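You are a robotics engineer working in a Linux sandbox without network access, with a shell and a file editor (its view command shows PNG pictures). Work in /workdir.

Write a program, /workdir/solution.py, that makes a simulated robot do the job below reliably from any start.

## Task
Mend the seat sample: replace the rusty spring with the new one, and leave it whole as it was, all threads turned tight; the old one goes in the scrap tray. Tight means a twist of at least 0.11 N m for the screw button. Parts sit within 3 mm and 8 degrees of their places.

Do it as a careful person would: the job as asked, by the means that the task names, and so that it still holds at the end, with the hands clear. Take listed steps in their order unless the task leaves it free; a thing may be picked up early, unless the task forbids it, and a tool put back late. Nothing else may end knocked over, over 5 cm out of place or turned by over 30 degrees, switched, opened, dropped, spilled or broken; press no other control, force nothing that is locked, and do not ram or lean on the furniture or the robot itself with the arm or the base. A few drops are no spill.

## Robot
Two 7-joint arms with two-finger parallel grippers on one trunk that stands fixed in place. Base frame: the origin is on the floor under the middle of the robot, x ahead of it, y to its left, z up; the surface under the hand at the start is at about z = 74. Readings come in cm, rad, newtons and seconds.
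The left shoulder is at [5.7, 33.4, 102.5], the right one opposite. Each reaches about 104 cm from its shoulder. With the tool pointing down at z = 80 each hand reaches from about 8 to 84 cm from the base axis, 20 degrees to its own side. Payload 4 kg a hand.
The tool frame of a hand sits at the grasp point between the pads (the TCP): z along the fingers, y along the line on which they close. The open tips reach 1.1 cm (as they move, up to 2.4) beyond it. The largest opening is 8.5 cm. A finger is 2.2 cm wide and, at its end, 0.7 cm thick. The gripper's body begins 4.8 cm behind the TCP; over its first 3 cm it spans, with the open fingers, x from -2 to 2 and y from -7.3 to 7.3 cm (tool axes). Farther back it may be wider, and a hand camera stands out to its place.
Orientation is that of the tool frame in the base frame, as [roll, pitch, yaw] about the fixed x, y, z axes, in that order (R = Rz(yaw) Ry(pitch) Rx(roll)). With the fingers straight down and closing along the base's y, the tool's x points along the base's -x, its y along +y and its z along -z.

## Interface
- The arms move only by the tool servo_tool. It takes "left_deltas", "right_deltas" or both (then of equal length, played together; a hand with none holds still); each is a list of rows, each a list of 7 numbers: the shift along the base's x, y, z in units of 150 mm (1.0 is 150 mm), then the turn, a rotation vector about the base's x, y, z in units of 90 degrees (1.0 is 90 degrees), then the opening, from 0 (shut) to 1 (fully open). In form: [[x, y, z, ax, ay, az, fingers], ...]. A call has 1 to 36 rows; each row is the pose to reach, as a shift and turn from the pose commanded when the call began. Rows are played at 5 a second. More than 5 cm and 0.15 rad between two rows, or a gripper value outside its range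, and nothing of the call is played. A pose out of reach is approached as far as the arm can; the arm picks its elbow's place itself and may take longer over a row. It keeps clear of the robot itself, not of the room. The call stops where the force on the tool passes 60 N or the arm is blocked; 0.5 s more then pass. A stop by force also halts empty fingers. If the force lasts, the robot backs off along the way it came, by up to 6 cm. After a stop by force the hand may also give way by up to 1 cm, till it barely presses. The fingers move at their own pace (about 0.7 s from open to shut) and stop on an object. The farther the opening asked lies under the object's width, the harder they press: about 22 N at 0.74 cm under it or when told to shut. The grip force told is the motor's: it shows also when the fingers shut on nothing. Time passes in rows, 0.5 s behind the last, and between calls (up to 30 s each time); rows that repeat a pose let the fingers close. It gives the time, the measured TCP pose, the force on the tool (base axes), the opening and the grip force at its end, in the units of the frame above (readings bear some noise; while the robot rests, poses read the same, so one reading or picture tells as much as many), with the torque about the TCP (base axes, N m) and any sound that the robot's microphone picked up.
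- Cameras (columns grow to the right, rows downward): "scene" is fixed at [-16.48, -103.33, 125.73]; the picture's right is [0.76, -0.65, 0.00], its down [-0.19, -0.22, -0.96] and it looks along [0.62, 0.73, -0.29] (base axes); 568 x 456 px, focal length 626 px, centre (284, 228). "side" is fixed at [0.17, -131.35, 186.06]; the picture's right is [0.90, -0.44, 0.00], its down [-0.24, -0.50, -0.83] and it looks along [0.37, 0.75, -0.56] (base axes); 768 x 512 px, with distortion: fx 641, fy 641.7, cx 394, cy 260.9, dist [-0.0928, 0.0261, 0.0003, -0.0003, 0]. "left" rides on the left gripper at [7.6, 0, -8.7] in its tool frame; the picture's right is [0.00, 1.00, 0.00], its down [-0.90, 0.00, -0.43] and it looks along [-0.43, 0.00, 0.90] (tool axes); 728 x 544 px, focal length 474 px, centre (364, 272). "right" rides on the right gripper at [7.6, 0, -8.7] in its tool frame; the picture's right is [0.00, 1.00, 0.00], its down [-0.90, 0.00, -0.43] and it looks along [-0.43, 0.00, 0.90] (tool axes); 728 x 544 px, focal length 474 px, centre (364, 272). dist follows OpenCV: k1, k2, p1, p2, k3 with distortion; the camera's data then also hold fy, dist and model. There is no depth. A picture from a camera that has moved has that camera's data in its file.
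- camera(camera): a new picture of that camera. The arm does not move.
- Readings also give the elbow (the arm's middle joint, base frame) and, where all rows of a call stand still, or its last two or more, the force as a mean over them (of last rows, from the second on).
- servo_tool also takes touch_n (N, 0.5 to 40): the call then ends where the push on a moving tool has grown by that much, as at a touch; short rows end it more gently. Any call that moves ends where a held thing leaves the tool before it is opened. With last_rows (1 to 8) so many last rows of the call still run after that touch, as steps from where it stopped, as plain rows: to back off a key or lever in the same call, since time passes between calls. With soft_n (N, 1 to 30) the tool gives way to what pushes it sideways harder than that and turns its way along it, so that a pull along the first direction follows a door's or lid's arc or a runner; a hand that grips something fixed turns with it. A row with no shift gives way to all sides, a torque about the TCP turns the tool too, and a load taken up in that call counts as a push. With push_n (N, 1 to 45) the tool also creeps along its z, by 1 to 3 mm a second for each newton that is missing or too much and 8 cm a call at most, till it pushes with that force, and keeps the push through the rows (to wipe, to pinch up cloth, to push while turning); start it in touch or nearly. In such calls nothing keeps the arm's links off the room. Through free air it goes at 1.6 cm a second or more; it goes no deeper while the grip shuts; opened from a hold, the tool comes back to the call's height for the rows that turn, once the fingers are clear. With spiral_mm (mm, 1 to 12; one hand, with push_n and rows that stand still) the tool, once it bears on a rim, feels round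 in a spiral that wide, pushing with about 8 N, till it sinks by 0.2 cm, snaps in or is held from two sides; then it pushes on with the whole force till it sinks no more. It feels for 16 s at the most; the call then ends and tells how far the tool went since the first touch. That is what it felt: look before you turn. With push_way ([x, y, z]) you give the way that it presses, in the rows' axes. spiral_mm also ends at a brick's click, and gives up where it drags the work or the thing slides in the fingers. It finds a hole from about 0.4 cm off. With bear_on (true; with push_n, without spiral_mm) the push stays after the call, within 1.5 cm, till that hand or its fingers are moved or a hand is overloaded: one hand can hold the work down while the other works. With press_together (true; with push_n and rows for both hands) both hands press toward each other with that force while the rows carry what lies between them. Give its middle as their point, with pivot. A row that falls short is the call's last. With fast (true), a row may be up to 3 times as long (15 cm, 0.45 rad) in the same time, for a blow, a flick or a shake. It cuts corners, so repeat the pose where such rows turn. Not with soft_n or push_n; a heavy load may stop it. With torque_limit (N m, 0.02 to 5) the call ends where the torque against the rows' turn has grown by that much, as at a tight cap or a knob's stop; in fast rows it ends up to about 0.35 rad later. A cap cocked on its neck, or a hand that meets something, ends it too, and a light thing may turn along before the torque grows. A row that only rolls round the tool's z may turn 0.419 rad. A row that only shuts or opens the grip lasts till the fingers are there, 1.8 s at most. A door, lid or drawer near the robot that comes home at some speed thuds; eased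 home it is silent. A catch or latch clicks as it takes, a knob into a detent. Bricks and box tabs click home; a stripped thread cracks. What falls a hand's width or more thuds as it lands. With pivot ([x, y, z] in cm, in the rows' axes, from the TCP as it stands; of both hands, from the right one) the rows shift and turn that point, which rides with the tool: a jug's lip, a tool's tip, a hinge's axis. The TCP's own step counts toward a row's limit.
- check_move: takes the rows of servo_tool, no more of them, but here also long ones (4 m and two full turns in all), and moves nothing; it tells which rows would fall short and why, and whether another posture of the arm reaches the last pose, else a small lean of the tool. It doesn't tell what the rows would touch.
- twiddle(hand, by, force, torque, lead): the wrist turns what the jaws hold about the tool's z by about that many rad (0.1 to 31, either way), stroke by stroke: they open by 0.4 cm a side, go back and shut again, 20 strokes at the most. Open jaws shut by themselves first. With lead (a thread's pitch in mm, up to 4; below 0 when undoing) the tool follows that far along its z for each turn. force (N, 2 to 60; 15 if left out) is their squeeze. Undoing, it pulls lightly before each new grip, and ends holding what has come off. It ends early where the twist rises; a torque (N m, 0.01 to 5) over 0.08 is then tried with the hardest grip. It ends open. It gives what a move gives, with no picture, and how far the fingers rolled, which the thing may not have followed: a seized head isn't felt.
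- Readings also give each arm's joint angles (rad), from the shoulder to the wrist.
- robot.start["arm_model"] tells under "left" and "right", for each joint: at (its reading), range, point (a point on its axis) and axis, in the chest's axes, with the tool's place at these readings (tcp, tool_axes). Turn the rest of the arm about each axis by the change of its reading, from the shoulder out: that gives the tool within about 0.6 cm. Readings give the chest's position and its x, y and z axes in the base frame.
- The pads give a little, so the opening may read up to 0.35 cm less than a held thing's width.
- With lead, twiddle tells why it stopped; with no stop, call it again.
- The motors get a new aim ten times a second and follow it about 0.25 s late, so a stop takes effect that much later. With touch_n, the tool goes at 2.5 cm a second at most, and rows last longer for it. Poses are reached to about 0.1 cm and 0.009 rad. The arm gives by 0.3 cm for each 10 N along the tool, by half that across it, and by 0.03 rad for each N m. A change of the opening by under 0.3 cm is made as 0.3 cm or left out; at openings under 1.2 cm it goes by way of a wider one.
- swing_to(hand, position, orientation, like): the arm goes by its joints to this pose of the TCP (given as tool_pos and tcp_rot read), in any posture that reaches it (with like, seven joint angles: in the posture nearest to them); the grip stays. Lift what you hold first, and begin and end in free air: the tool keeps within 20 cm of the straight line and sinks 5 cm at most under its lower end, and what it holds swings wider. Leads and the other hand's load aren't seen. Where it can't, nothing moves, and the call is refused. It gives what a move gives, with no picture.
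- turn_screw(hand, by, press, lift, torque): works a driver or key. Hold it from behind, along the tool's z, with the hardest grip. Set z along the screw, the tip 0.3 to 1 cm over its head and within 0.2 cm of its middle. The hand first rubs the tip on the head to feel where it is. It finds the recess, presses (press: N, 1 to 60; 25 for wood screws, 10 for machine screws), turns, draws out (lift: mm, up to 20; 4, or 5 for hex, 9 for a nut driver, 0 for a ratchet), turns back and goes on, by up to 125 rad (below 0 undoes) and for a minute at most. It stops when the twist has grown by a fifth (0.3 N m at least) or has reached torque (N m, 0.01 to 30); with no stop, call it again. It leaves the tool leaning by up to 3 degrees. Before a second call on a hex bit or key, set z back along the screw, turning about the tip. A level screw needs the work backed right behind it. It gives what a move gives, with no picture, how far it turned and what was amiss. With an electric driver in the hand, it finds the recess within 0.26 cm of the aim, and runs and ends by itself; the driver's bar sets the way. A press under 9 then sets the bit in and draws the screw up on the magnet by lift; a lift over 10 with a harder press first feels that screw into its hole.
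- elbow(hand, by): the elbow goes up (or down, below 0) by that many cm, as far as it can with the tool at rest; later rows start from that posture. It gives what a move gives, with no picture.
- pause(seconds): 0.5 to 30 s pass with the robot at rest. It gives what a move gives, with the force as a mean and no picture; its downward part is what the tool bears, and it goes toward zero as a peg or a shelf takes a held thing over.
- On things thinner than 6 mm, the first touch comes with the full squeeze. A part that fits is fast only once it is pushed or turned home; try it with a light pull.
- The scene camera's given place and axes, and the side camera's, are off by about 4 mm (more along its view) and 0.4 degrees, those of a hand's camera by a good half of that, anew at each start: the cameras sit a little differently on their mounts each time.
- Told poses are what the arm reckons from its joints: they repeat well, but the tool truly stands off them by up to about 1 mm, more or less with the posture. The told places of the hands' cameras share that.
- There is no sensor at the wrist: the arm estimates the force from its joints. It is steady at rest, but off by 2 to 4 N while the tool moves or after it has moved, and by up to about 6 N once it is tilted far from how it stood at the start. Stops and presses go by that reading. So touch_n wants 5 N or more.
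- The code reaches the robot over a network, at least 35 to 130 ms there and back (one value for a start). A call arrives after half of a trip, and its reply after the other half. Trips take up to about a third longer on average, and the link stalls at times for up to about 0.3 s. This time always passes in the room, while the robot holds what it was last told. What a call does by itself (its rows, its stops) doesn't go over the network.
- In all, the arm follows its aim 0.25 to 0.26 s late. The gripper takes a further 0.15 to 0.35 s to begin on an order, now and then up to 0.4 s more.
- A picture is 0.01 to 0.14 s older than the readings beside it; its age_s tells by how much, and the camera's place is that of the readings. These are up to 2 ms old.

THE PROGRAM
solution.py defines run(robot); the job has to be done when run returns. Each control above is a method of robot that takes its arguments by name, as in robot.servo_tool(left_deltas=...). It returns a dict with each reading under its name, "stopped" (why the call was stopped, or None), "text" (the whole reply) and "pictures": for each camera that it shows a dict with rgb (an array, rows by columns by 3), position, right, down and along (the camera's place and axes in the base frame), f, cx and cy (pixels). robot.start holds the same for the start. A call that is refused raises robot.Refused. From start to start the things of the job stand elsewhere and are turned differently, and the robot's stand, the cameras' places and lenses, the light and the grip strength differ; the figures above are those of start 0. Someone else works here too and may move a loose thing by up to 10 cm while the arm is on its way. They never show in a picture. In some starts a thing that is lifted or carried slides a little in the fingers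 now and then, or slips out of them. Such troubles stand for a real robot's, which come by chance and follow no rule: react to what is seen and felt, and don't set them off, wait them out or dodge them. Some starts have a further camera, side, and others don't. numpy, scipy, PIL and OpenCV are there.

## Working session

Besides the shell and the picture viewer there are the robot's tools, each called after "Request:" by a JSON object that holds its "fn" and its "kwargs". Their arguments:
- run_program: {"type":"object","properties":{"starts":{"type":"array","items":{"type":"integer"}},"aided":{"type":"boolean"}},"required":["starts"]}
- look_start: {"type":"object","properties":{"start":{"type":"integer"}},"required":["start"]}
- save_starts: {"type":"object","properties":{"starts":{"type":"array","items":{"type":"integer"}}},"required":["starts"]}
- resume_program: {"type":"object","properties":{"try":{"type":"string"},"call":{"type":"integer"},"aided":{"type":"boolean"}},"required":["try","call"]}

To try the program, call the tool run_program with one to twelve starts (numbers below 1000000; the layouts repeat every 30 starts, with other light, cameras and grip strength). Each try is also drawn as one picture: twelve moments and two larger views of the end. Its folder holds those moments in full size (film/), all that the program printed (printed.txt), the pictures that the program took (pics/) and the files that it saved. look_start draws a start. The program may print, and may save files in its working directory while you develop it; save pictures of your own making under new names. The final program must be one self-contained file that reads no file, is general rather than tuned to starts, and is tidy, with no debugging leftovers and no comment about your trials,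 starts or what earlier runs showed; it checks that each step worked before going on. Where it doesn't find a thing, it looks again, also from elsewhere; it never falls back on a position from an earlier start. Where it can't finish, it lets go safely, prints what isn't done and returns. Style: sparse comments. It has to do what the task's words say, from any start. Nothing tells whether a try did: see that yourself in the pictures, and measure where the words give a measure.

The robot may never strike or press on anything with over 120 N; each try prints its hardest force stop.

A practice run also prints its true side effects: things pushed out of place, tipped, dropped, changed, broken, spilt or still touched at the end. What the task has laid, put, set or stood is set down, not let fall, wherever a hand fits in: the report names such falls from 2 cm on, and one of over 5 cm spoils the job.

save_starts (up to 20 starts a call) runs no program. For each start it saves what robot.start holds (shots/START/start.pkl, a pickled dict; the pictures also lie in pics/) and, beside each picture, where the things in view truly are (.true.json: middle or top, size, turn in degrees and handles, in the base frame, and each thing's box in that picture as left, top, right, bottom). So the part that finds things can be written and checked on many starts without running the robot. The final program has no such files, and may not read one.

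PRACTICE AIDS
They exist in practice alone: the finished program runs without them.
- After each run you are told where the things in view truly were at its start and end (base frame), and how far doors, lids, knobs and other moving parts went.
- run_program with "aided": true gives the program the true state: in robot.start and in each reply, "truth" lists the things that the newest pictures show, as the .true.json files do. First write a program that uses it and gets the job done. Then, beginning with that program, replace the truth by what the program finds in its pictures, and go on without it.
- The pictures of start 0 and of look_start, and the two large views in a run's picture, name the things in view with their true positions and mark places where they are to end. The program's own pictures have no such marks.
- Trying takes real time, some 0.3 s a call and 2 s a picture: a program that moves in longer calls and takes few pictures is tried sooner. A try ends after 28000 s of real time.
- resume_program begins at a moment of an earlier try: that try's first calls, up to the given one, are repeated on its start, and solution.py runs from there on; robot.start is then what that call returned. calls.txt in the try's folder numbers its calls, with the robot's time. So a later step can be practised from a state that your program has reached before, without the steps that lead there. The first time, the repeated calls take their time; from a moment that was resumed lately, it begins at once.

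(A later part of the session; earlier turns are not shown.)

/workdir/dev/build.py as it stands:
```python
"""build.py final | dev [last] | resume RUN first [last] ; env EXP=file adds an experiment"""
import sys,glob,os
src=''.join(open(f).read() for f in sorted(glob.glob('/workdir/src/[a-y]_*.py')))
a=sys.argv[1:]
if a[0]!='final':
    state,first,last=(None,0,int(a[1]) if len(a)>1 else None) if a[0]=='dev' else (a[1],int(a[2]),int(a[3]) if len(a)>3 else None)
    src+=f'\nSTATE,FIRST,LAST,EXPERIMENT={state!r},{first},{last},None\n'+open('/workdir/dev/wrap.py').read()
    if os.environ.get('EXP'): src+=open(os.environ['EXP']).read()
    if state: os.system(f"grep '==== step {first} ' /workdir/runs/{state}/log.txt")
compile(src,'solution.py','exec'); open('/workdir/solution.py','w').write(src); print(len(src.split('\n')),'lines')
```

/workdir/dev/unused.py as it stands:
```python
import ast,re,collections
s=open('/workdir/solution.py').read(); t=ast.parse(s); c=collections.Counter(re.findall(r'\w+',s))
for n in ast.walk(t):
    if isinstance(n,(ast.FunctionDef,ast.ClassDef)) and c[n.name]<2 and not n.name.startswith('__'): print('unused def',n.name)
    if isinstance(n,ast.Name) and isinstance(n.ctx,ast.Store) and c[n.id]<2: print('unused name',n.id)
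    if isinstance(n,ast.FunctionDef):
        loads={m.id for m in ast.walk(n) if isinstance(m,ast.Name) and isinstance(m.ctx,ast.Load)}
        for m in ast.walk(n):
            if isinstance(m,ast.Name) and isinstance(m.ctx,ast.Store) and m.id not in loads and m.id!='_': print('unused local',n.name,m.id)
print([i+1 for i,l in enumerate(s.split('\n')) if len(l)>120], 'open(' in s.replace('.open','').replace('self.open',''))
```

```bash
cd /workdir && python3 dev/build.py final && python3 dev/unused.py; (time python3 dev/mock.py 1 0 0) 2>&1 | tail -8; python3 dev/mock.py 3 0.02 1 2>&1 | tail -12
```

```text
1807 lines
[] False
mock done 1204 1198

real	0m9.776s
user	0m9.724s
sys	0m0.220s
mock done 1308 1214
```

```bash
cd /workdir && python3 dev/build.py dev
```

```text
1914 lines
```

Request:
{"fn": "run_program", "kwargs": {"starts": [140,137,138,139,142,143,122,124,129,101,135,144], "aided": true}}

```text
start 140: the program ran to its end; ended at 1260 s after 772 calls; force stops 0; side effects: none; picture: runs/034_start140/film.png
truly, at the start (base frame, cm): frame block middle [60.5, 21.3, 77.9], turned -90.0 degrees; frame block middle [60.5, -4.3, 77.9], turned -90.0 degrees; seat slat middle [60.5, 8.5, 80.1], turned -90.0 degrees; spring middle [60.5, 16.6, 83.2], turned -90.0 degrees; spring middle [47.7, 19.4, 77.0], turned -122.0 degrees; spring middle [60.5, 5.8, 83.2], turned -90.0 degrees; spring middle [60.5, 0.4, 83.2], turned -90.0 degrees; edge foam block middle [60.5, 21.3, 83.2], turned -90.0 degrees; edge foam block middle [60.5, -4.3, 83.2], turned -90.0 degrees; felt pad middle [60.5, 8.5, 86.8], turned -90.0 degrees; firm foam pad middle [60.5, 8.5, 88.3], turned -90.0 degrees; soft foam pad middle [60.5, 8.5, 90.0],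 turned -90.0 degrees; cover pad middle [60.5, 8.5, 91.7], turned -90.0 degrees; screw button middle [60.5, 21.3, 93.4], turned -90.0 degrees; screw button middle [60.5, -4.3, 93.4], turned -90.0 degrees; rusty spring middle [60.5, 11.2, 83.2], turned -90.0 degrees
truly, at the end (base frame, cm): frame block middle [60.5, 21.3, 77.9], turned -90.0 degrees; frame block middle [60.5, -4.3, 77.9], turned -90.0 degrees; seat slat middle [60.5, 8.5, 80.1], turned -90.0 degrees; spring middle [60.5, 16.6, 83.1], turned -90.0 degrees; spring middle [60.5, 11.2, 83.1], turned -132.0 degrees; spring middle [60.5, 5.8, 83.1], turned -90.0 degrees; spring middle [60.5, 0.4, 83.1], turned -90.0 degrees; edge foam block middle [60.5, 21.3, 83.1], turned -90.0 degrees; edge foam block middle [60.5, -4.2, 83.1], turned -90.0 degrees; felt pad middle [60.5, 8.5, 86.7], turned -90.0 degrees; firm foam pad middle [60.4, 8.6, 88.2], turned -90.0 degrees; soft foam pad middle [60.4, 8.5, 89.9], turned -90.0 degrees; cover pad middle [60.5, 8.6, 91.6], turned -90.0 degrees; screw button middle [60.5, 21.3, 93.4], turned 180.0 degrees; screw button middle [60.5, -4.3, 93.4], turned -8.0 degrees; rusty spring middle [48.7, -18.5, 77.4], turned -90.0 degrees

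start 137: the program ran to its end; ended at 1292 s after 767 calls; force stops 0; side effects: none; picture: runs/034_start137/film.png
truly, at the start (base frame, cm): frame block middle [60.5, 21.3, 77.9], turned -90.0 degrees; frame block middle [60.5, -4.3, 77.9], turned -90.0 degrees; seat slat middle [60.5, 8.5, 80.1], turned -90.0 degrees; spring middle [60.5, 16.6, 83.2], turned -90.0 degrees; spring middle [50.0, 29.2, 77.0], turned 113.0 degrees; spring middle [60.5, 5.8, 83.2], turned -90.0 degrees; spring middle [60.5, 0.4, 83.2], turned -90.0 degrees; edge foam block middle [60.5, 21.3, 83.2], turned -90.0 degrees; edge foam block middle [60.5, -4.3, 83.2], turned -90.0 degrees; felt pad middle [60.5, 8.5, 86.8], turned -90.0 degrees; firm foam pad middle [60.5, 8.5, 88.3], turned -90.0 degrees; soft foam pad middle [60.5, 8.5, 90.0], turned -90.0 degrees; cover pad middle [60.5, 8.5, 91.7], turned -90.0 degrees; screw button middle [60.5, 21.3, 93.4], turned -90.0 degrees; screw button middle [60.5, -4.3, 93.4], turned -90.0 degrees; rusty spring middle [60.5, 11.2, 83.2], turned -90.0 degrees
truly, at the end (base frame, cm): frame block middle [60.5, 21.3, 77.9], turned -90.0 degrees; frame block middle [60.5, -4.3, 77.9], turned -90.0 degrees; seat slat middle [60.5, 8.5, 80.1], turned -90.0 degrees; spring middle [60.5, 16.6, 83.1], turned -90.0 degrees; spring middle [60.5, 11.3, 83.1], turned 143.0 degrees; spring middle [60.5, 5.8, 83.1], turned -90.0 degrees; spring middle [60.5, 0.4, 83.1], turned -90.0 degrees; edge foam block middle [60.5, 21.3, 83.1], turned -90.0 degrees; edge foam block middle [60.6, -4.3, 83.1], turned -90.0 degrees; felt pad middle [60.5, 8.5, 86.7], turned -90.0 degrees; firm foam pad middle [60.5, 8.5, 88.2],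 turned -90.0 degrees; soft foam pad middle [60.5, 8.5, 89.9], turned -90.0 degrees; cover pad middle [60.5, 8.4, 91.6], turned -90.0 degrees; screw button middle [60.5, 21.3, 93.4], turned -37.0 degrees; screw button middle [60.5, -4.3, 93.4], turned -13.0 degrees; rusty spring middle [48.8, -18.5, 77.4], turned -90.0 degrees
Trying to screw on the right button: the right button is not between the fingers

start 138: the program ran to its end; ended at 1594 s after 952 calls; force stops 0; side effects: none; picture: runs/034_start138/film.png
truly, at the start (base frame, cm): frame block middle [65.5, 21.3, 77.9], turned -90.0 degrees; frame block middle [65.5, -4.3, 77.9], turned -90.0 degrees; seat slat middle [65.5, 8.5, 80.1], turned -90.0 degrees; spring middle [65.5, 16.6, 83.2], turned -90.0 degrees; spring middle [52.1, 17.4, 77.0], turned 67.0 degrees; spring middle [65.5, 5.8, 83.2], turned -90.0 degrees; spring middle [65.5, 0.4, 83.2], turned -90.0 degrees; edge foam block middle [65.5, 21.3, 83.2], turned -90.0 degrees; edge foam block middle [65.5, -4.3, 83.2], turned -90.0 degrees; felt pad middle [65.5, 8.5, 86.8], turned -90.0 degrees; firm foam pad middle [65.5, 8.5, 88.3], turned -90.0 degrees; soft foam pad middle [65.5, 8.5, 90.0], turned -90.0 degrees; cover pad middle [65.5, 8.5, 91.7], turned -90.0 degrees; screw button middle [65.5, 21.3, 93.4], turned -90.0 degrees; screw button middle [65.5, -4.3, 93.4], turned -90.0 degrees; rusty spring middle [65.5, 11.2, 83.2], turned -90.0 degrees
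truly, at the end (base frame, cm): frame block middle [65.5, 21.3, 77.9], turned -90.0 degrees; frame block middle [65.5, -4.3, 77.9], turned -90.0 degrees; seat slat middle [65.5, 8.5, 80.1], turned -90.0 degrees; spring middle [65.5, 16.6, 83.1], turned -90.0 degrees; spring middle [65.5, 11.2, 83.1], turned 67.0 degrees; spring middle [65.5, 5.8, 83.1], turned -90.0 degrees; spring middle [65.5, 0.4, 83.1], turned -90.0 degrees; edge foam block middle [65.4, 21.3, 83.1], turned -90.0 degrees; edge foam block middle [65.4, -4.3, 83.1], turned -90.0 degrees; felt pad middle [65.5, 8.5, 86.7], turned -90.0 degrees; firm foam pad middle [65.5, 8.5, 88.2], turned -90.0 degrees; soft foam pad middle [65.4, 8.5, 89.9], turned -90.0 degrees; cover pad middle [65.5, 8.6, 91.6], turned -90.0 degrees; screw button middle [65.5, 21.3, 93.4], turned -41.0 degrees; screw button middle [65.5, -4.3, 93.4], turned -22.0 degrees; rusty spring middle [53.8, -18.4, 77.4], turned -90.0 degrees
Trying to put back the felt pad: the felt pad sticks on the rods
Trying to put back the felt pad: the felt pad sticks on the rods

start 139: the program ran to its end; ended at 1342 s after 759 calls; force stops 0; side effects: none; picture: runs/034_start139/film.png
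truly, at the start (base frame, cm): frame block middle [60.5, 21.3, 77.9], turned -90.0 degrees; frame block middle [60.5, -4.3, 77.9], turned -90.0 degrees; seat slat middle [60.5, 8.5, 80.1], turned -90.0 degrees; spring middle [60.5, 16.6, 83.2], turned -90.0 degrees; spring middle [43.6, 19.3, 77.0], turned 129.0 degrees; spring middle [60.5, 5.8, 83.2], turned -90.0 degrees; spring middle [60.5, 0.4, 83.2], turned -90.0 degrees; edge foam block middle [60.5, 21.3, 83.2], turned -90.0 degrees; edge foam block middle [60.5, -4.3, 83.2], turned -90.0 degrees; felt pad middle [60.5, 8.5, 86.8], turned -90.0 degrees; firm foam pad middle [60.5, 8.5, 88.3], turned -90.0 degrees; soft foam pad middle [60.5, 8.5, 90.0], turned -90.0 degrees; cover pad middle [60.5, 8.5, 91.7], turned -90.0 degrees; screw button middle [60.5, 21.3, 93.4], turned -90.0 degrees; screw button middle [60.5, -4.3, 93.4], turned -90.0 degrees; rusty spring middle [60.5, 11.2, 83.2], turned -90.0 degrees
truly, at the end (base frame, cm): frame block middle [60.5, 21.3, 77.9], turned -90.0 degrees; frame block middle [60.5, -4.3, 77.9], turned -90.0 degrees; seat slat middle [60.5, 8.5, 80.1], turned -90.0 degrees; spring middle [60.5, 16.6, 83.1], turned -90.0 degrees; spring middle [60.5, 11.2, 83.1], turned 129.0 degrees; spring middle [60.5, 5.8, 83.1], turned -90.0 degrees; spring middle [60.5, 0.4, 83.1], turned -90.0 degrees; edge foam block middle [60.5, 21.3, 83.1], turned -90.0 degrees; edge foam block middle [60.5, -4.3, 83.1], turned -90.0 degrees; felt pad middle [60.5, 8.4, 86.7], turned -90.0 degrees; firm foam pad middle [60.5, 8.5, 88.2], turned -90.0 degrees; soft foam pad middle [60.4, 8.4, 89.9], turned -90.0 degrees; cover pad middle [60.5, 8.5, 91.6], turned -90.0 degrees;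 screw button middle [60.5, 21.3, 93.4], turned 91.0 degrees; screw button middle [60.5, -4.3, 93.4], turned -67.0 degrees; rusty spring middle [48.4, -18.5, 77.4], turned -91.0 degrees

start 142: the program ran to its end; ended at 1271 s after 754 calls; force stops 0; side effects: none; picture: runs/034_start142/film.png
truly, at the start (base frame, cm): frame block middle [60.5, 26.3, 77.9], turned -90.0 degrees; frame block middle [60.5, 0.7, 77.9], turned -90.0 degrees; seat slat middle [60.5, 13.5, 80.1], turned -90.0 degrees; spring middle [60.5, 21.6, 83.2], turned -90.0 degrees; spring middle [47.4, 21.3, 77.0], turned 26.0 degrees; spring middle [60.5, 10.8, 83.2], turned -90.0 degrees; spring middle [60.5, 5.4, 83.2], turned -90.0 degrees; edge foam block middle [60.5, 26.3, 83.2], turned -90.0 degrees; edge foam block middle [60.5, 0.7, 83.2], turned -90.0 degrees; felt pad middle [60.5, 13.5, 86.8], turned -90.0 degrees; firm foam pad middle [60.5, 13.5, 88.3], turned -90.0 degrees; soft foam pad middle [60.5, 13.5, 90.0], turned -90.0 degrees; cover pad middle [60.5, 13.5, 91.7], turned -90.0 degrees; screw button middle [60.5, 26.3, 93.4], turned -90.0 degrees; screw button middle [60.5, 0.7, 93.4], turned -90.0 degrees; rusty spring middle [60.5, 16.2, 83.2], turned -90.0 degrees
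truly, at the end (base frame, cm): frame block middle [60.5, 26.3, 77.9], turned -90.0 degrees; frame block middle [60.5, 0.7, 77.9], turned -90.0 degrees; seat slat middle [60.5, 13.5, 80.1], turned -90.0 degrees; spring middle [60.5, 21.6, 83.1], turned -90.0 degrees; spring middle [60.5, 16.2, 83.1], turned 7.0 degrees; spring middle [60.5, 10.8, 83.1], turned -90.0 degrees; spring middle [60.5, 5.4, 83.1], turned -90.0 degrees; edge foam block middle [60.4, 26.3, 83.1], turned -90.0 degrees; edge foam block middle [60.4, 0.7, 83.1], turned -90.0 degrees; felt pad middle [60.5, 13.5, 86.7], turned -90.0 degrees; firm foam pad middle [60.5, 13.5, 88.2], turned -90.0 degrees; soft foam pad middle [60.5, 13.5, 89.9], turned -90.0 degrees; cover pad middle [60.5, 13.5, 91.6], turned -90.0 degrees; screw button middle [60.5, 26.3, 93.4], turned -23.0 degrees; screw button middle [60.5, 0.7, 93.4], turned 148.0 degrees; rusty spring middle [48.8, -13.6, 77.4], turned -90.0 degrees

start 143: the program ran to its end; ended at 1321 s after 783 calls; force stops 0; side effects: none; picture: runs/034_start143/film.png
truly, at the start (base frame, cm): frame block middle [60.5, 21.3, 77.9], turned -90.0 degrees; frame block middle [60.5, -4.3, 77.9], turned -90.0 degrees; seat slat middle [60.5, 8.5, 80.1], turned -90.0 degrees; spring middle [60.5, 16.6, 83.2], turned -90.0 degrees; spring middle [57.8, 35.0, 77.0], turned 144.0 degrees; spring middle [60.5, 5.8, 83.2], turned -90.0 degrees; spring middle [60.5, 0.4, 83.2], turned -90.0 degrees; edge foam block middle [60.5, 21.3, 83.2], turned -90.0 degrees; edge foam block middle [60.5, -4.3, 83.2], turned -90.0 degrees; felt pad middle [60.5, 8.5, 86.8], turned -90.0 degrees; firm foam pad middle [60.5, 8.5, 88.3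], turned -90.0 degrees; soft foam pad middle [60.5, 8.5, 90.0], turned -90.0 degrees; cover pad middle [60.5, 8.5, 91.7], turned -90.0 degrees; screw button middle [60.5, 21.3, 93.4], turned -90.0 degrees; screw button middle [60.5, -4.3, 93.4], turned -90.0 degrees; rusty spring middle [60.5, 11.2, 83.2], turned -90.0 degrees
truly, at the end (base frame, cm): frame block middle [60.5, 21.3, 77.9], turned -90.0 degrees; frame block middle [60.5, -4.3, 77.9], turned -90.0 degrees; seat slat middle [60.5, 8.5, 80.1], turned -90.0 degrees; spring middle [60.5, 16.6, 83.1], turned -90.0 degrees; spring middle [60.5, 11.2, 83.1], turned 134.0 degrees; spring middle [60.5, 5.8, 83.1], turned -90.0 degrees; spring middle [60.5, 0.4, 83.1], turned -90.0 degrees; edge foam block middle [60.5, 21.3, 83.1], turned -90.0 degrees; edge foam block middle [60.5, -4.3, 83.1], turned -90.0 degrees; felt pad middle [60.5, 8.5, 86.7], turned -90.0 degrees; firm foam pad middle [60.4, 8.5, 88.2], turned -90.0 degrees; soft foam pad middle [60.5, 8.6, 89.9], turned -90.0 degrees; cover pad middle [60.5, 8.6, 91.6], turned -90.0 degrees; screw button middle [60.5, 21.3, 93.4], turned -29.0 degrees; screw button middle [60.5, -4.3, 93.4], turned -97.0 degrees; rusty spring middle [48.8, -18.5, 77.4], turned -90.0 degrees

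start 122: the program ran to its end; ended at 1342 s after 774 calls; force stops 0; side effects: none; picture: runs/034_start122/film.png
truly, at the start (base frame, cm): frame block middle [55.5, 26.3, 77.9], turned -90.0 degrees; frame block middle [55.5, 0.7, 77.9], turned -90.0 degrees; seat slat middle [55.5, 13.5, 80.1], turned -90.0 degrees; spring middle [55.5, 21.6, 83.2], turned -90.0 degrees; spring middle [40.5, 35.1, 77.0], turned 51.0 degrees; spring middle [55.5, 10.8, 83.2], turned -90.0 degrees; spring middle [55.5, 5.4, 83.2], turned -90.0 degrees; edge foam block middle [55.5, 26.3, 83.2], turned -90.0 degrees; edge foam block middle [55.5, 0.7, 83.2], turned -90.0 degrees; felt pad middle [55.5, 13.5, 86.8], turned -90.0 degrees; firm foam pad middle [55.5, 13.5, 88.3], turned -90.0 degrees; soft foam pad middle [55.5, 13.5, 90.0], turned -90.0 degrees; cover pad middle [55.5, 13.5, 91.7], turned -90.0 degrees; screw button middle [55.5, 26.3, 93.4], turned -90.0 degrees; screw button middle [55.5, 0.7, 93.4], turned -90.0 degrees; rusty spring middle [55.5, 16.2, 83.2], turned -90.0 degrees
truly, at the end (base frame, cm): frame block middle [55.5, 26.3, 77.9], turned -90.0 degrees; frame block middle [55.5, 0.7, 77.9], turned -90.0 degrees; seat slat middle [55.5, 13.5, 80.1], turned -90.0 degrees; spring middle [55.5, 21.6, 83.1], turned -90.0 degrees; spring middle [55.5, 16.2, 83.1], turned 51.0 degrees; spring middle [55.5, 10.8, 83.1], turned -90.0 degrees; spring middle [55.5, 5.4, 83.1], turned -90.0 degrees; edge foam block middle [55.5, 26.3, 83.1], turned -90.0 degrees; edge foam block middle [55.5, 0.6, 83.1], turned -90.0 degrees; felt pad middle [55.5, 13.4, 86.7], turned -90.0 degrees; firm foam pad middle [55.5, 13.5, 88.2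], turned -90.0 degrees; soft foam pad middle [55.5, 13.5, 89.9], turned -90.0 degrees; cover pad middle [55.5, 13.6, 91.6], turned -90.0 degrees; screw button middle [55.5, 26.3, 93.4], turned 54.0 degrees; screw button middle [55.5, 0.7, 93.4], turned -87.0 degrees; rusty spring middle [43.8, -13.6, 77.4], turned -90.0 degrees

start 124: the program ran to its end; ended at 1299 s after 743 calls; force stops 0; side effects: none; picture: runs/034_start124/film.png
truly, at the start (base frame, cm): frame block middle [60.5, 21.3, 77.9], turned -90.0 degrees; frame block middle [60.5, -4.3, 77.9], turned -90.0 degrees; seat slat middle [60.5, 8.5, 80.1], turned -90.0 degrees; spring middle [60.5, 16.6, 83.2], turned -90.0 degrees; spring middle [53.8, 34.9, 77.0], turned -165.0 degrees; spring middle [60.5, 5.8, 83.2], turned -90.0 degrees; spring middle [60.5, 0.4, 83.2], turned -90.0 degrees; edge foam block middle [60.5, 21.3, 83.2], turned -90.0 degrees; edge foam block middle [60.5, -4.3, 83.2], turned -90.0 degrees; felt pad middle [60.5, 8.5, 86.8], turned -90.0 degrees; firm foam pad middle [60.5, 8.5, 88.3], turned -90.0 degrees; soft foam pad middle [60.5, 8.5, 90.0], turned -90.0 degrees; cover pad middle [60.5, 8.5, 91.7], turned -90.0 degrees; screw button middle [60.5, 21.3, 93.4], turned -90.0 degrees; screw button middle [60.5, -4.3, 93.4], turned -90.0 degrees; rusty spring middle [60.5, 11.2, 83.2], turned -90.0 degrees
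truly, at the end (base frame, cm): frame block middle [60.5, 21.3, 77.9], turned -90.0 degrees; frame block middle [60.5, -4.3, 77.9], turned -90.0 degrees; seat slat middle [60.5, 8.5, 80.1], turned -90.0 degrees; spring middle [60.5, 16.6, 83.1], turned -90.0 degrees; spring middle [60.5, 11.2, 83.1], turned -120.0 degrees; spring middle [60.5, 5.8, 83.1], turned -90.0 degrees; spring middle [60.5, 0.4, 83.1], turned -90.0 degrees; edge foam block middle [60.5, 21.3, 83.1], turned -90.0 degrees; edge foam block middle [60.5, -4.3, 83.1], turned -90.0 degrees; felt pad middle [60.5, 8.5, 86.7], turned -90.0 degrees; firm foam pad middle [60.5, 8.6, 88.2], turned -90.0 degrees; soft foam pad middle [60.4, 8.6, 89.9], turned -90.0 degrees; cover pad middle [60.5, 8.6, 91.6], turned -90.0 degrees; screw button middle [60.5, 21.3, 93.4], turned 20.0 degrees; screw button middle [60.5, -4.3, 93.4], turned -10.0 degrees; rusty spring middle [48.4, -18.5, 77.4], turned -83.0 degrees

start 129: the program ran to its end; ended at 1413 s after 844 calls; force stops 0; side effects: none; picture: runs/034_start129/film.png
truly, at the start (base frame, cm): frame block middle [60.5, 21.3, 77.9], turned -90.0 degrees; frame block middle [60.5, -4.3, 77.9], turned -90.0 degrees; seat slat middle [60.5, 8.5, 80.1], turned -90.0 degrees; spring middle [60.5, 16.6, 83.2], turned -90.0 degrees; spring middle [48.1, 7.4, 77.0], turned 60.0 degrees; spring middle [60.5, 5.8, 83.2], turned -90.0 degrees; spring middle [60.5, 0.4, 83.2], turned -90.0 degrees; edge foam block middle [60.5, 21.3, 83.2], turned -90.0 degrees; edge foam block middle [60.5, -4.3, 83.2], turned -90.0 degrees; felt pad middle [60.5, 8.5, 86.8], turned -90.0 degrees; firm foam pad middle [60.5, 8.5, 88.3],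 turned -90.0 degrees; soft foam pad middle [60.5, 8.5, 90.0], turned -90.0 degrees; cover pad middle [60.5, 8.5, 91.7], turned -90.0 degrees; screw button middle [60.5, 21.3, 93.4], turned -90.0 degrees; screw button middle [60.5, -4.3, 93.4], turned -90.0 degrees; rusty spring middle [60.5, 11.2, 83.2], turned -90.0 degrees
truly, at the end (base frame, cm): frame block middle [60.5, 21.3, 77.9], turned -90.0 degrees; frame block middle [60.5, -4.3, 77.9], turned -90.0 degrees; seat slat middle [60.5, 8.5, 80.1], turned -90.0 degrees; spring middle [60.5, 16.6, 83.1], turned -90.0 degrees; spring middle [60.5, 11.1, 83.1], turned 59.0 degrees; spring middle [60.5, 5.8, 83.1], turned -90.0 degrees; spring middle [60.5, 0.4, 83.1], turned -90.0 degrees; edge foam block middle [60.5, 21.3, 83.1], turned -90.0 degrees; edge foam block middle [60.5, -4.3, 83.1], turned -90.0 degrees; felt pad middle [60.5, 8.5, 86.7], turned -90.0 degrees; firm foam pad middle [60.5, 8.5, 88.2], turned -90.0 degrees; soft foam pad middle [60.5, 8.5, 89.9], turned -90.0 degrees; cover pad middle [60.4, 8.5, 91.6], turned -90.0 degrees; screw button middle [60.5, 21.3, 93.4], turned 60.0 degrees; screw button middle [60.5, -4.3, 93.4], turned -92.0 degrees; rusty spring middle [48.8, -18.5, 77.4], turned -90.0 degrees
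Trying to put back the soft foam pad: the soft foam pad is not in the hand

start 101: the program ran to its end; ended at 1262 s after 761 calls; force stops 0; side effects: none; picture: runs/034_start101/film.png
truly, at the start (base frame, cm): frame block middle [60.5, 26.3, 77.9], turned -90.0 degrees; frame block middle [60.5, 0.7, 77.9], turned -90.0 degrees; seat slat middle [60.5, 13.5, 80.1], turned -90.0 degrees; spring middle [60.5, 21.6, 83.2], turned -90.0 degrees; spring middle [43.9, 27.8, 77.0], turned 84.0 degrees; spring middle [60.5, 10.8, 83.2], turned -90.0 degrees; spring middle [60.5, 5.4, 83.2], turned -90.0 degrees; edge foam block middle [60.5, 26.3, 83.2], turned -90.0 degrees; edge foam block middle [60.5, 0.7, 83.2], turned -90.0 degrees; felt pad middle [60.5, 13.5, 86.8], turned -90.0 degrees; firm foam pad middle [60.5, 13.5, 88.3], turned -90.0 degrees; soft foam pad middle [60.5, 13.5, 90.0], turned -90.0 degrees; cover pad middle [60.5, 13.5, 91.7], turned -90.0 degrees; screw button middle [60.5, 26.3, 93.4], turned -90.0 degrees; screw button middle [60.5, 0.7, 93.4], turned -90.0 degrees; rusty spring middle [60.5, 16.2, 83.2], turned -90.0 degrees
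truly, at the end (base frame, cm): frame block middle [60.5, 26.3, 77.9], turned -90.0 degrees; frame block middle [60.5, 0.7, 77.9], turned -90.0 degrees; seat slat middle [60.5, 13.5, 80.1], turned -90.0 degrees; spring middle [60.6, 21.6, 83.1], turned -90.0 degrees; spring middle [60.5, 16.1, 83.1], turned 44.0 degrees; spring middle [60.6, 10.8, 83.1], turned -90.0 degrees; spring middle [60.5, 5.4, 83.1], turned -90.0 degrees; edge foam block middle [60.6, 26.3, 83.1], turned -90.0 degrees; edge foam block middle [60.6, 0.7, 83.1], turned -90.0 degrees; felt pad middle [60.6, 13.4, 86.7], turned -90.0 degrees; firm foam pad middle [60.6, 13.5, 88.2], turned -90.0 degrees; soft foam pad middle [60.5, 13.5, 89.9], turned -90.0 degrees; cover pad middle [60.5, 13.5, 91.6], turned -90.0 degrees; screw button middle [60.5, 26.3, 93.4], turned -48.0 degrees; screw button middle [60.5, 0.7, 93.4], turned -49.0 degrees; rusty spring middle [48.7, -13.5, 77.4], turned -90.0 degrees

start 135: the program ran to its end; ended at 1240 s after 740 calls; force stops 0; side effects: none; picture: runs/034_start135/film.png
truly, at the start (base frame, cm): frame block middle [60.5, 31.3, 77.9], turned -90.0 degrees; frame block middle [60.5, 5.7, 77.9], turned -90.0 degrees; seat slat middle [60.5, 18.5, 80.1], turned -90.0 degrees; spring middle [60.5, 26.6, 83.2], turned -90.0 degrees; spring middle [53.4, 41.1, 77.0], turned -11.0 degrees; spring middle [60.5, 15.8, 83.2], turned -90.0 degrees; spring middle [60.5, 10.4, 83.2], turned -90.0 degrees; edge foam block middle [60.5, 31.3, 83.2], turned -90.0 degrees; edge foam block middle [60.5, 5.7, 83.2], turned -90.0 degrees; felt pad middle [60.5, 18.5, 86.8], turned -90.0 degrees; firm foam pad middle [60.5, 18.5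, 88.3], turned -90.0 degrees; soft foam pad middle [60.5, 18.5, 90.0], turned -90.0 degrees; cover pad middle [60.5, 18.5, 91.7], turned -90.0 degrees; screw button middle [60.5, 31.3, 93.4], turned -90.0 degrees; screw button middle [60.5, 5.7, 93.4], turned -90.0 degrees; rusty spring middle [60.5, 21.2, 83.2], turned -90.0 degrees
truly, at the end (base frame, cm): frame block middle [60.5, 31.3, 77.9], turned -90.0 degrees; frame block middle [60.5, 5.7, 77.9], turned -90.0 degrees; seat slat middle [60.5, 18.5, 80.1], turned -90.0 degrees; spring middle [60.5, 26.6, 83.1], turned -90.0 degrees; spring middle [60.5, 21.1, 83.1], turned -12.0 degrees; spring middle [60.5, 15.8, 83.1], turned -90.0 degrees; spring middle [60.5, 10.4, 83.1], turned -90.0 degrees; edge foam block middle [60.5, 31.3, 83.1], turned -90.0 degrees; edge foam block middle [60.5, 5.7, 83.1], turned -90.0 degrees; felt pad middle [60.5, 18.5, 86.7], turned -90.0 degrees; firm foam pad middle [60.5, 18.5, 88.2], turned -90.0 degrees; soft foam pad middle [60.5, 18.5, 89.9], turned -90.0 degrees; cover pad middle [60.4, 18.4, 91.6], turned -90.0 degrees; screw button middle [60.5, 31.3, 93.4], turned -40.0 degrees; screw button middle [60.5, 5.7, 93.4], turned 104.0 degrees; rusty spring middle [48.8, -8.5, 77.4], turned -90.0 degrees

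start 144: the program ran to its end; ended at 1322 s after 805 calls; force stops 0; side effects: none; picture: runs/034_start144/film.png
truly, at the start (base frame, cm): frame block middle [60.5, 21.3, 77.9], turned -90.0 degrees; frame block middle [60.5, -4.3, 77.9], turned -90.0 degrees; seat slat middle [60.5, 8.5, 80.1], turned -90.0 degrees; spring middle [60.5, 16.6, 83.2], turned -90.0 degrees; spring middle [46.8, 14.1, 77.0], turned 64.0 degrees; spring middle [60.5, 5.8, 83.2], turned -90.0 degrees; spring middle [60.5, 0.4, 83.2], turned -90.0 degrees; edge foam block middle [60.5, 21.3, 83.2], turned -90.0 degrees; edge foam block middle [60.5, -4.3, 83.2], turned -90.0 degrees; felt pad middle [60.5, 8.5, 86.8], turned -90.0 degrees; firm foam pad middle [60.5, 8.5, 88.3], turned -90.0 degrees; soft foam pad middle [60.5, 8.5, 90.0], turned -90.0 degrees; cover pad middle [60.5, 8.5, 91.7], turned -90.0 degrees; screw button middle [60.5, 21.3, 93.4], turned -90.0 degrees; screw button middle [60.5, -4.3, 93.4], turned -90.0 degrees; rusty spring middle [60.5, 11.2, 83.2], turned -90.0 degrees
truly, at the end (base frame, cm): frame block middle [60.5, 21.3, 77.9], turned -90.0 degrees; frame block middle [60.5, -4.3, 77.9], turned -90.0 degrees; seat slat middle [60.5, 8.5, 80.1], turned -90.0 degrees; spring middle [60.5, 16.6, 83.1], turned -90.0 degrees; spring middle [60.5, 11.2, 83.1], turned 65.0 degrees; spring middle [60.5, 5.8, 83.1], turned -90.0 degrees; spring middle [60.5, 0.4, 83.1], turned -90.0 degrees; edge foam block middle [60.6, 21.3, 83.1], turned -90.0 degrees; edge foam block middle [60.5, -4.3, 83.1], turned -90.0 degrees; felt pad middle [60.5, 8.4, 86.7], turned -90.0 degrees; firm foam pad middle [60.5, 8.6, 88.2], turned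 -90.0 degrees; soft foam pad middle [60.5, 8.5, 89.9], turned -90.0 degrees; cover pad middle [60.5, 8.4, 91.6], turned -90.0 degrees; screw button middle [60.5, 21.3, 93.4], turned 68.0 degrees; screw button middle [60.5, -4.3, 93.4], turned -11.0 degrees; rusty spring middle [48.8, -18.3, 77.4], turned -90.0 degrees
Trying to take off the soft foam pad: the soft foam pad sticks on the rods and slips in the fingers
```

```bash
cd /workdir; python3 dev/yw.py '034_*' | tail -20; grep -n 'PRINT\|==== step' runs/034_start138/log.txt; cat dev/lg.sh
```

```text
034 101 so^y-0.0 p0 w6 | fi^y+0.0 p1 w8 | fe^y-0.0 p1 w9 | fevy+0.0 p1 w10 | fivy-0.0 p1 w8 | sovy-0.0 p0 w6
034 122 so^y+0.0 p0 w6 | fi^y-0.0 p1 w8 | fe^y-0.0 p1 w9 | fevy+0.0 p1 w10 | fivy-0.0 p1 w8 | sovy-0.0 p0 w6
034 124 so^y-0.0 p0 w6 | fi^y-0.0 p1 w8 | fe^y+0.0 p1 w9 | fevy-0.0 p1 w10 | fivy-0.0 p1 w8 | sovy+0.0 p2 w6
034 129 so^y+0.0 p1 w6 | fi^y-0.0 p0 w8 | fe^y+0.0 p0 w9 | fevy+0.0 p1 w10 | fivy-0.0 p1 w8 | sovy-0.0 p2 w6
034 135 so^y-0.0 p1 w6 | fi^y+0.0 p3 w8 | fe^y-0.0 p1 w9 | fevy+0.0 p1 w10 | fivy+0.0 p1 w8 | sovy-0.0 p2 w6
034 137 so^y-0.0 p0 w6 | fi^y-0.0 p0 w8 | fe^y+0.0 p1 w9 | fevy-0.0 p1 w10 | fivy-0.0 p3 w10 | sovy-0.0 p1 w6
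034 138 so^y+0.0 p2 w6 | fi^y+0.0 p2 w8 | fe^y-0.0 p1 w9 | fevy+0.0 p4 w10! | fevy+0.0 p5 w15! | fevy+0.0 p9 w25 | fivy-0.0 p1 w10 | sovy-0.0 p2 w6
034 139 so^y-0.0 p1 w6 | fi^y-0.0 p0 w8 | fe^y+0.0 p1 w11 | fevy-0.0 p1 w10 | fivy+0.0 p1 w8 | sovy-0.0 p4 w8
034 140 so^y-0.0 p1 w6 | fi^y+0.0 p0 w8 | fe^y-0.0 p5 w11 | fevy-0.0 p0 w10 | fivy-0.0 p1 w8 | sovy-0.0 p1 w6
034 142 so^y+0.0 p0 w6 | fi^y-0.0 p1 w8 | fe^y-0.0 p1 w11 | fevy+0.0 p2 w10 | fivy-0.0 p0 w8 | sovy-0.0 p1 w6
034 143 so^y+0.0 p1 w6 | fi^y-0.0 p0 w8 | fe^y-0.0 p1 w11 | fevy+0.0 p0 w10 | fivy+0.0 p2 w8 | sovy+0.0 p1 w6
034 144 so^y+0.0 p1 w2! | so^y+0.0 p1 w6 | fi^y-0.0 p0 w8 | fe^y+0.0 p0 w9 | fevy-0.0 p0 w10 | fivy-0.0 p1 w8 | sovy-0.0 p1 w6
0 0.15 75 pitch 1.2 wiggles 8.3 stuck 3 lost 0
1:==== step 0 look the job over at call 0
50:==== step 1 take off the right button at call 19
179:==== step 2 take off the left button at call 110
290:==== step 3 take off the cover pad at call 190
362:==== step 4 take off the soft foam pad at call 232
438:==== step 5 take off the firm foam pad at call 275
524:==== step 6 take off the felt pad at call 322
621:==== step 7 scrap the rusty spring at call 371
666:==== step 8 fit the new spring at call 404
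705:==== step 9 put back the felt pad at call 432
790:PRINT Trying to put back the felt pad: the felt pad sticks on the rods
923:PRINT Trying to put back the felt pad: the felt pad sticks on the rods
1128:==== step 10 put back the firm foam pad at call 652
1231:==== step 11 put back the soft foam pad at call 705
1309:==== step 12 put back the cover pad at call 750
1378:==== step 13 screw on the left button at call 791
1485:==== step 14 screw on the right button at call 869
#!/bin/bash
# lg.sh RUN [from-step] [to-step] : events only
awk -v a="${2:-0}" -v b="${3:-99}" '/^==== step/{s=$3} s>=a&&s<=b' /workdir/runs/$1/log.txt | grep -v 'approached as far as the arm can: row 1$' | grep -E "${P:-^====|PRINT|STOP|fit_|find_|free_spot|inspect|feel|REFUSED|END|Error|  T }" | cut -c1-${W:-175}
```

```bash
cd /workdir && sed -n 705,1128p runs/034_start138/log.txt | grep -E 'ease|PRINT|inspect|find_rod|fit_between|  T felt|  H felt' | cut -c1-150 | head -120
```

```text
     fit_between felt pad [73.72 33.82 79.26] h=-14.39 tilt=0.00 moved=[ 0.03  0.12 -0.  ] m=0.87
     H felt pad [-0.25 -0.15  1.87] tilt 0 
     T felt pad (65.4, 8.3, 96.0) -90.0 1 95.3
     H felt pad [-0.04  0.05  1.96] tilt 1 CHANGED
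     T felt pad (65.5, 8.4, 93.6) -90.0 1 92.9
     ease felt to 18.90 size 0.05 lag [0.02 0.06] slip 0.15 pitch -0.5 gf 5.1
     T felt pad (65.5, 8.4, 93.0) -90.0 1 92.4
     ease felt to 18.35 size 0.05 lag [-0.11  0.12] slip 0.15 pitch -0.9 gf 5.4
     T felt pad (65.5, 8.4, 92.8) -90.0 1 92.2
     ease felt to 17.75 size 0.1 lag [0.35 0.54] slip 0.09 pitch -1.5 gf 5.5
     ease felt to 18.39 size 0.05 lag [-0.3 -0.1] slip 0.09 pitch -1.5 gf 6.1
     ease felt to 17.75 size 0.12 lag [0.35 0.56] slip -0.06 pitch -2.0 gf 6.6
     ease felt to 18.41 size 0.05 lag [-0.38 -0.18] slip 0.00 pitch -2.6 gf 6.0
     H felt pad [0.21 0.05 1.37] tilt 1 CHANGED
     ease felt to 17.75 size 0.14 lag [0.24 0.44] slip -0.33 pitch -2.9 gf 6.2
     ease felt to 18.29 size 0.05 lag [-0.23 -0.02] slip -0.42 pitch -2.9 gf 5.8
     T felt pad (65.4, 8.4, 92.8) -90.0 2 92.1
     ease felt to 17.75 size 0.1 lag [0.26 0.44] slip -0.61 pitch -3.0 gf 6.5
     T felt pad (65.4, 8.4, 92.8) -90.0 1 92.1
     ease felt to 18.29 size 0.05 lag [-0.23 -0.03] slip -0.70 pitch -3.5 gf 4.4
PRINT Trying to put back the felt pad: the felt pad sticks on the rods
     T felt pad (65.4, 8.6, 92.8) -90.0 1 92.1
     ease felt to 18.71 size 0.05 lag [-0.48 -0.56] slip -0.70 pitch -3.6 gf 4.6
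     ease felt to 18.15 size 0.05 lag [ 0.09 -0.02] slip -0.72 pitch -3.5 gf 4.6
     H felt pad [ 0.19 -0.02  1.02] tilt 1 CHANGED
     T felt pad (65.4, 8.6, 93.4) -90.0 1 92.6
     ease felt to 18.71 size 0.08 lag [ 0.08 -0.06] slip -0.72 pitch -3.4 gf 5.3
     T felt pad (65.5, 8.6, 94.0) -90.0 1 93.2
     ease felt to 19.36 size 0.05 lag [-0.01 -0.01] slip -0.72 pitch -3.4 gf 5.1
     T felt pad (65.5, 8.6, 94.7) -90.0 1 93.9
     ease felt to 20.00 size 0.05 lag [0.05 0.03] slip -0.71 pitch -3.3 gf 5.0
     H felt pad [ 0.01 -0.15  1.44] tilt 1 CHANGED
     T felt pad (73.5, 33.9, 82.0) 165.0 1 81.2
     T felt pad (73.5, 33.9, 79.8) 166.0 0 79.2
     find_rod [65.5  21.16 74.06] moved=[ 0.03 -0.01  0.  ]
     find_rod [65.42 -4.16 74.06] moved=[-0.03  0.27  0.  ]
     inspect [65.46  8.36 74.06] h=89.82 tilt=0.00
     fit_between felt pad [73.71 33.75 79.26] h=-14.21 tilt=0.00 moved=[-0.   -0.01 -0.  ] m=0.82
     H felt pad [-0.2  -0.07  1.84] tilt 0 
     T felt pad (65.4, 8.3, 96.0) -90.0 0 95.4
     T felt pad (65.5, 8.4, 93.5) -90.0 0 92.9
     ease felt to 18.90 size 0.05 lag [-0.02  0.07] slip 0.08 pitch -0.7 gf 5.1
     T felt pad (65.5, 8.4, 92.9) -90.0 0 92.3
     ease felt to 18.35 size 0.05 lag [-0.14  0.1 ] slip 0.09 pitch -1.0 gf 4.8
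     T felt pad (65.5, 8.4, 92.8) -90.0 0 92.2
     ease felt to 17.75 size 0.1 lag [0.25 0.47] slip 0.16 pitch -1.6 gf 5.3
     ease felt to 18.32 size 0.05 lag [-0.32 -0.13] slip 0.16 pitch -2.3 gf 5.0
     H felt pad [0.13 0.02 1.71] tilt 0 CHANGED
     ease felt to 17.75 size 0.12 lag [0.28 0.47] slip -0.03 pitch -2.7 gf 5.7
     ease felt to 18.32 size 0.05 lag [-0.31 -0.1 ] slip -0.01 pitch -2.9 gf 5.8
     ease felt to 17.75 size 0.14 lag [0.32 0.52] slip -0.23 pitch -3.4 gf 6.8
     T felt pad (65.4, 8.4, 92.8) -90.0 0 92.2
     ease felt to 18.37 size 0.05 lag [-0.29 -0.08] slip -0.24 pitch -3.7 gf 5.3
     H felt pad [ 0.23 -0.01  1.3 ] tilt 1 CHANGED
     ease felt to 17.75 size 0.1 lag [0.26 0.44] slip -0.42 pitch -4.3 gf 5.1
     ease felt to 18.29 size 0.05 lag [-0.2   0.01] slip -0.54 pitch -4.6 gf 5.0
PRINT Trying to put back the felt pad: the felt pad sticks on the rods
     T felt pad (65.5, 8.6, 93.0) -90.0 2 91.9
     ease felt to 18.73 size 0.05 lag [-0.89  0.26] slip -0.54 pitch -6.9 gf 5.1
     T felt pad (65.5, 8.6, 92.7) -90.0 0 92.1
     ease felt to 17.84 size 0.05 lag [0.12 0.49] slip -0.57 pitch -7.8 gf 5.2
     T felt pad (65.5, 8.6, 93.1) -90.0 0 92.5
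     ease felt to 18.73 size 0.08 lag [-0.3  -0.02] slip -0.57 pitch -8.7 gf 5.2
     T felt pad (65.5, 8.6, 93.8) -90.0 2 92.7
     ease felt to 19.37 size 0.05 lag [ 0.1  -0.53] slip -0.53 pitch -7.4 gf 4.6
     T felt pad (65.5, 8.6, 93.4) -90.0 1 92.6
     ease felt to 18.83 size 0.05 lag [-0.08 -0.11] slip -0.53 pitch -7.7 gf 5.2
     T felt pad (65.5, 8.5, 93.9) -90.0 2 92.9
     ease felt to 19.37 size 0.08 lag [ 0.18 -0.34] slip -0.52 pitch -6.7 gf 5.0
     T felt pad (65.5, 8.6, 94.6) -90.0 1 93.7
     ease felt to 20.00 size 0.05 lag [ 0.07 -0.14] slip -0.51 pitch -6.4 gf 5.1
     T felt pad (73.5, 33.9, 82.4) 166.0 1 81.6
     T felt pad (73.5, 33.9, 79.8) 165.0 0 79.2
     find_rod [65.51 21.17 74.06] moved=[ 0.02 -0.02  0.  ]
     find_rod [65.44 -4.11 74.06] moved=[-0.06  0.3   0.  ]
     inspect [65.47  8.37 74.06] h=89.83 tilt=0.00
     fit_between felt pad [73.66 33.77 79.26] h=-15.04 tilt=0.00 moved=[-0.01 -0.04 -0.  ] m=0.87
     H felt pad [-0.21 -0.1   1.94] tilt 0 
     H felt pad [0.02 0.09 1.99] tilt 1 CHANGED
     T felt pad (65.5, 8.4, 95.8) -90.0 1 95.1
     T felt pad (65.5, 8.4, 93.4) -90.0 1 92.7
     ease felt to 18.90 size 0.05 lag [-0.07 -0.03] slip 0.14 pitch -0.5 gf 4.9
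     T felt pad (65.5, 8.4, 92.9) -90.0 1 92.1
     ease felt to 18.35 size 0.05 lag [-0.01 -0.05] slip 0.14 pitch -0.6 gf 4.7
     ease felt to 17.75 size 0.1 lag [0.26 0.45] slip 0.22 pitch -1.0 gf 5.8
     ease felt to 18.30 size 0.05 lag [-0.27 -0.08] slip 0.19 pitch -1.3 gf 6.3
     ease felt to 17.75 size 0.12 lag [0.26 0.44] slip 0.01 pitch -1.6 gf 6.2
     ease felt to 18.29 size 0.05 lag [-0.28 -0.07] slip -0.01 pitch -1.8 gf 5.4
     H felt pad [0.02 0.03 1.63] tilt 1 CHANGED
     T felt pad (65.5, 8.4, 92.2) -90.0 1 91.4
     ease felt to 17.75 size 0.14 lag [-0.15 -0.17] slip -0.16 pitch -2.1 gf 5.2
     T felt pad (65.4, 8.4, 91.8) -90.0 0 91.2
     ease felt to 17.25 size 0.05 lag [-0.18 -0.03] slip -0.10 pitch -2.5 gf 4.3
     T felt pad (65.4, 8.4, 91.2) -90.0 0 90.6
     ease felt to 16.46 size 0.05 lag [-0.04  0.23] slip -0.13 pitch -2.7 gf 4.6
     T felt pad (65.4, 8.5, 90.2) -90.0 3 88.9
     ease felt to 15.67 size 0.05 lag [ 0.38 -0.55] slip -0.12 pitch -0.8 gf 4.6
     H felt pad [0.05 0.02 1.59] tilt 5 CHANGED
     T felt pad (65.5, 8.5, 89.7) -90.0 5 87.8
     ease felt to 14.88 size 0.05 lag [ 1.13 -0.85] slip -0.13 pitch 3.5 gf 5.4
     H felt pad [ 0.07 -0.05  1.64] tilt 1 CHANGED
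     T felt pad (65.4, 8.4, 90.5) -90.0 1 89.6
     ease felt to 16.01 size 0.05 lag [-0.06 -0.39] slip -0.04 pitch 4.3 gf 5.1
     T felt pad (65.5, 8.5, 89.6) -90.0 4 88.1
     ease felt to 14.88 size 0.08 lag [ 0.8  -0.55] slip -0.17 pitch 7.5 gf 4.9
     T felt pad (65.5, 8.4, 90.3) -90.0 1 89.5
     ease felt to 15.68 size 0.05 lag [ 0.01 -0.02] slip -0.16 pitch 7.6 gf 4.4
     T felt pad (65.5, 8.4, 89.5) -90.0 1 88.7
     ease felt to 14.88 size 0.12 lag [ 0.03 -0.1 ] slip -0.15 pitch 7.8 gf 4.8
     T felt pad (65.5, 8.5, 88.7) -90.0 0 88.1
     ease felt to 14.08 size 0.05 lag [-0.05  0.04] slip -0.16 pitch 7.7 gf 4.6
     T felt pad (65.5, 8.4, 87.9) -90.0 0 87.3
     ease felt to 13.29 size 0.05 lag [-0.08  0.04] slip -0.16 pitch 7.6 gf 4.8
     T felt pad (65.5, 8.5, 87.1) -90.0 1 86.3
     ease felt to 12.50 size 0.05 lag [ 0.07 -0.18] slip -0.16 pitch 8.1 gf 5.0
     find_rod [65.5  21.19 74.06] moved=[-0.06 -0.01  0.  ]
     find_rod [65.45 -4.1  74.06] moved=[-0.06  0.3   0.  ]
     inspect [65.47  8.39 74.06] h=89.89 tilt=0.00
```

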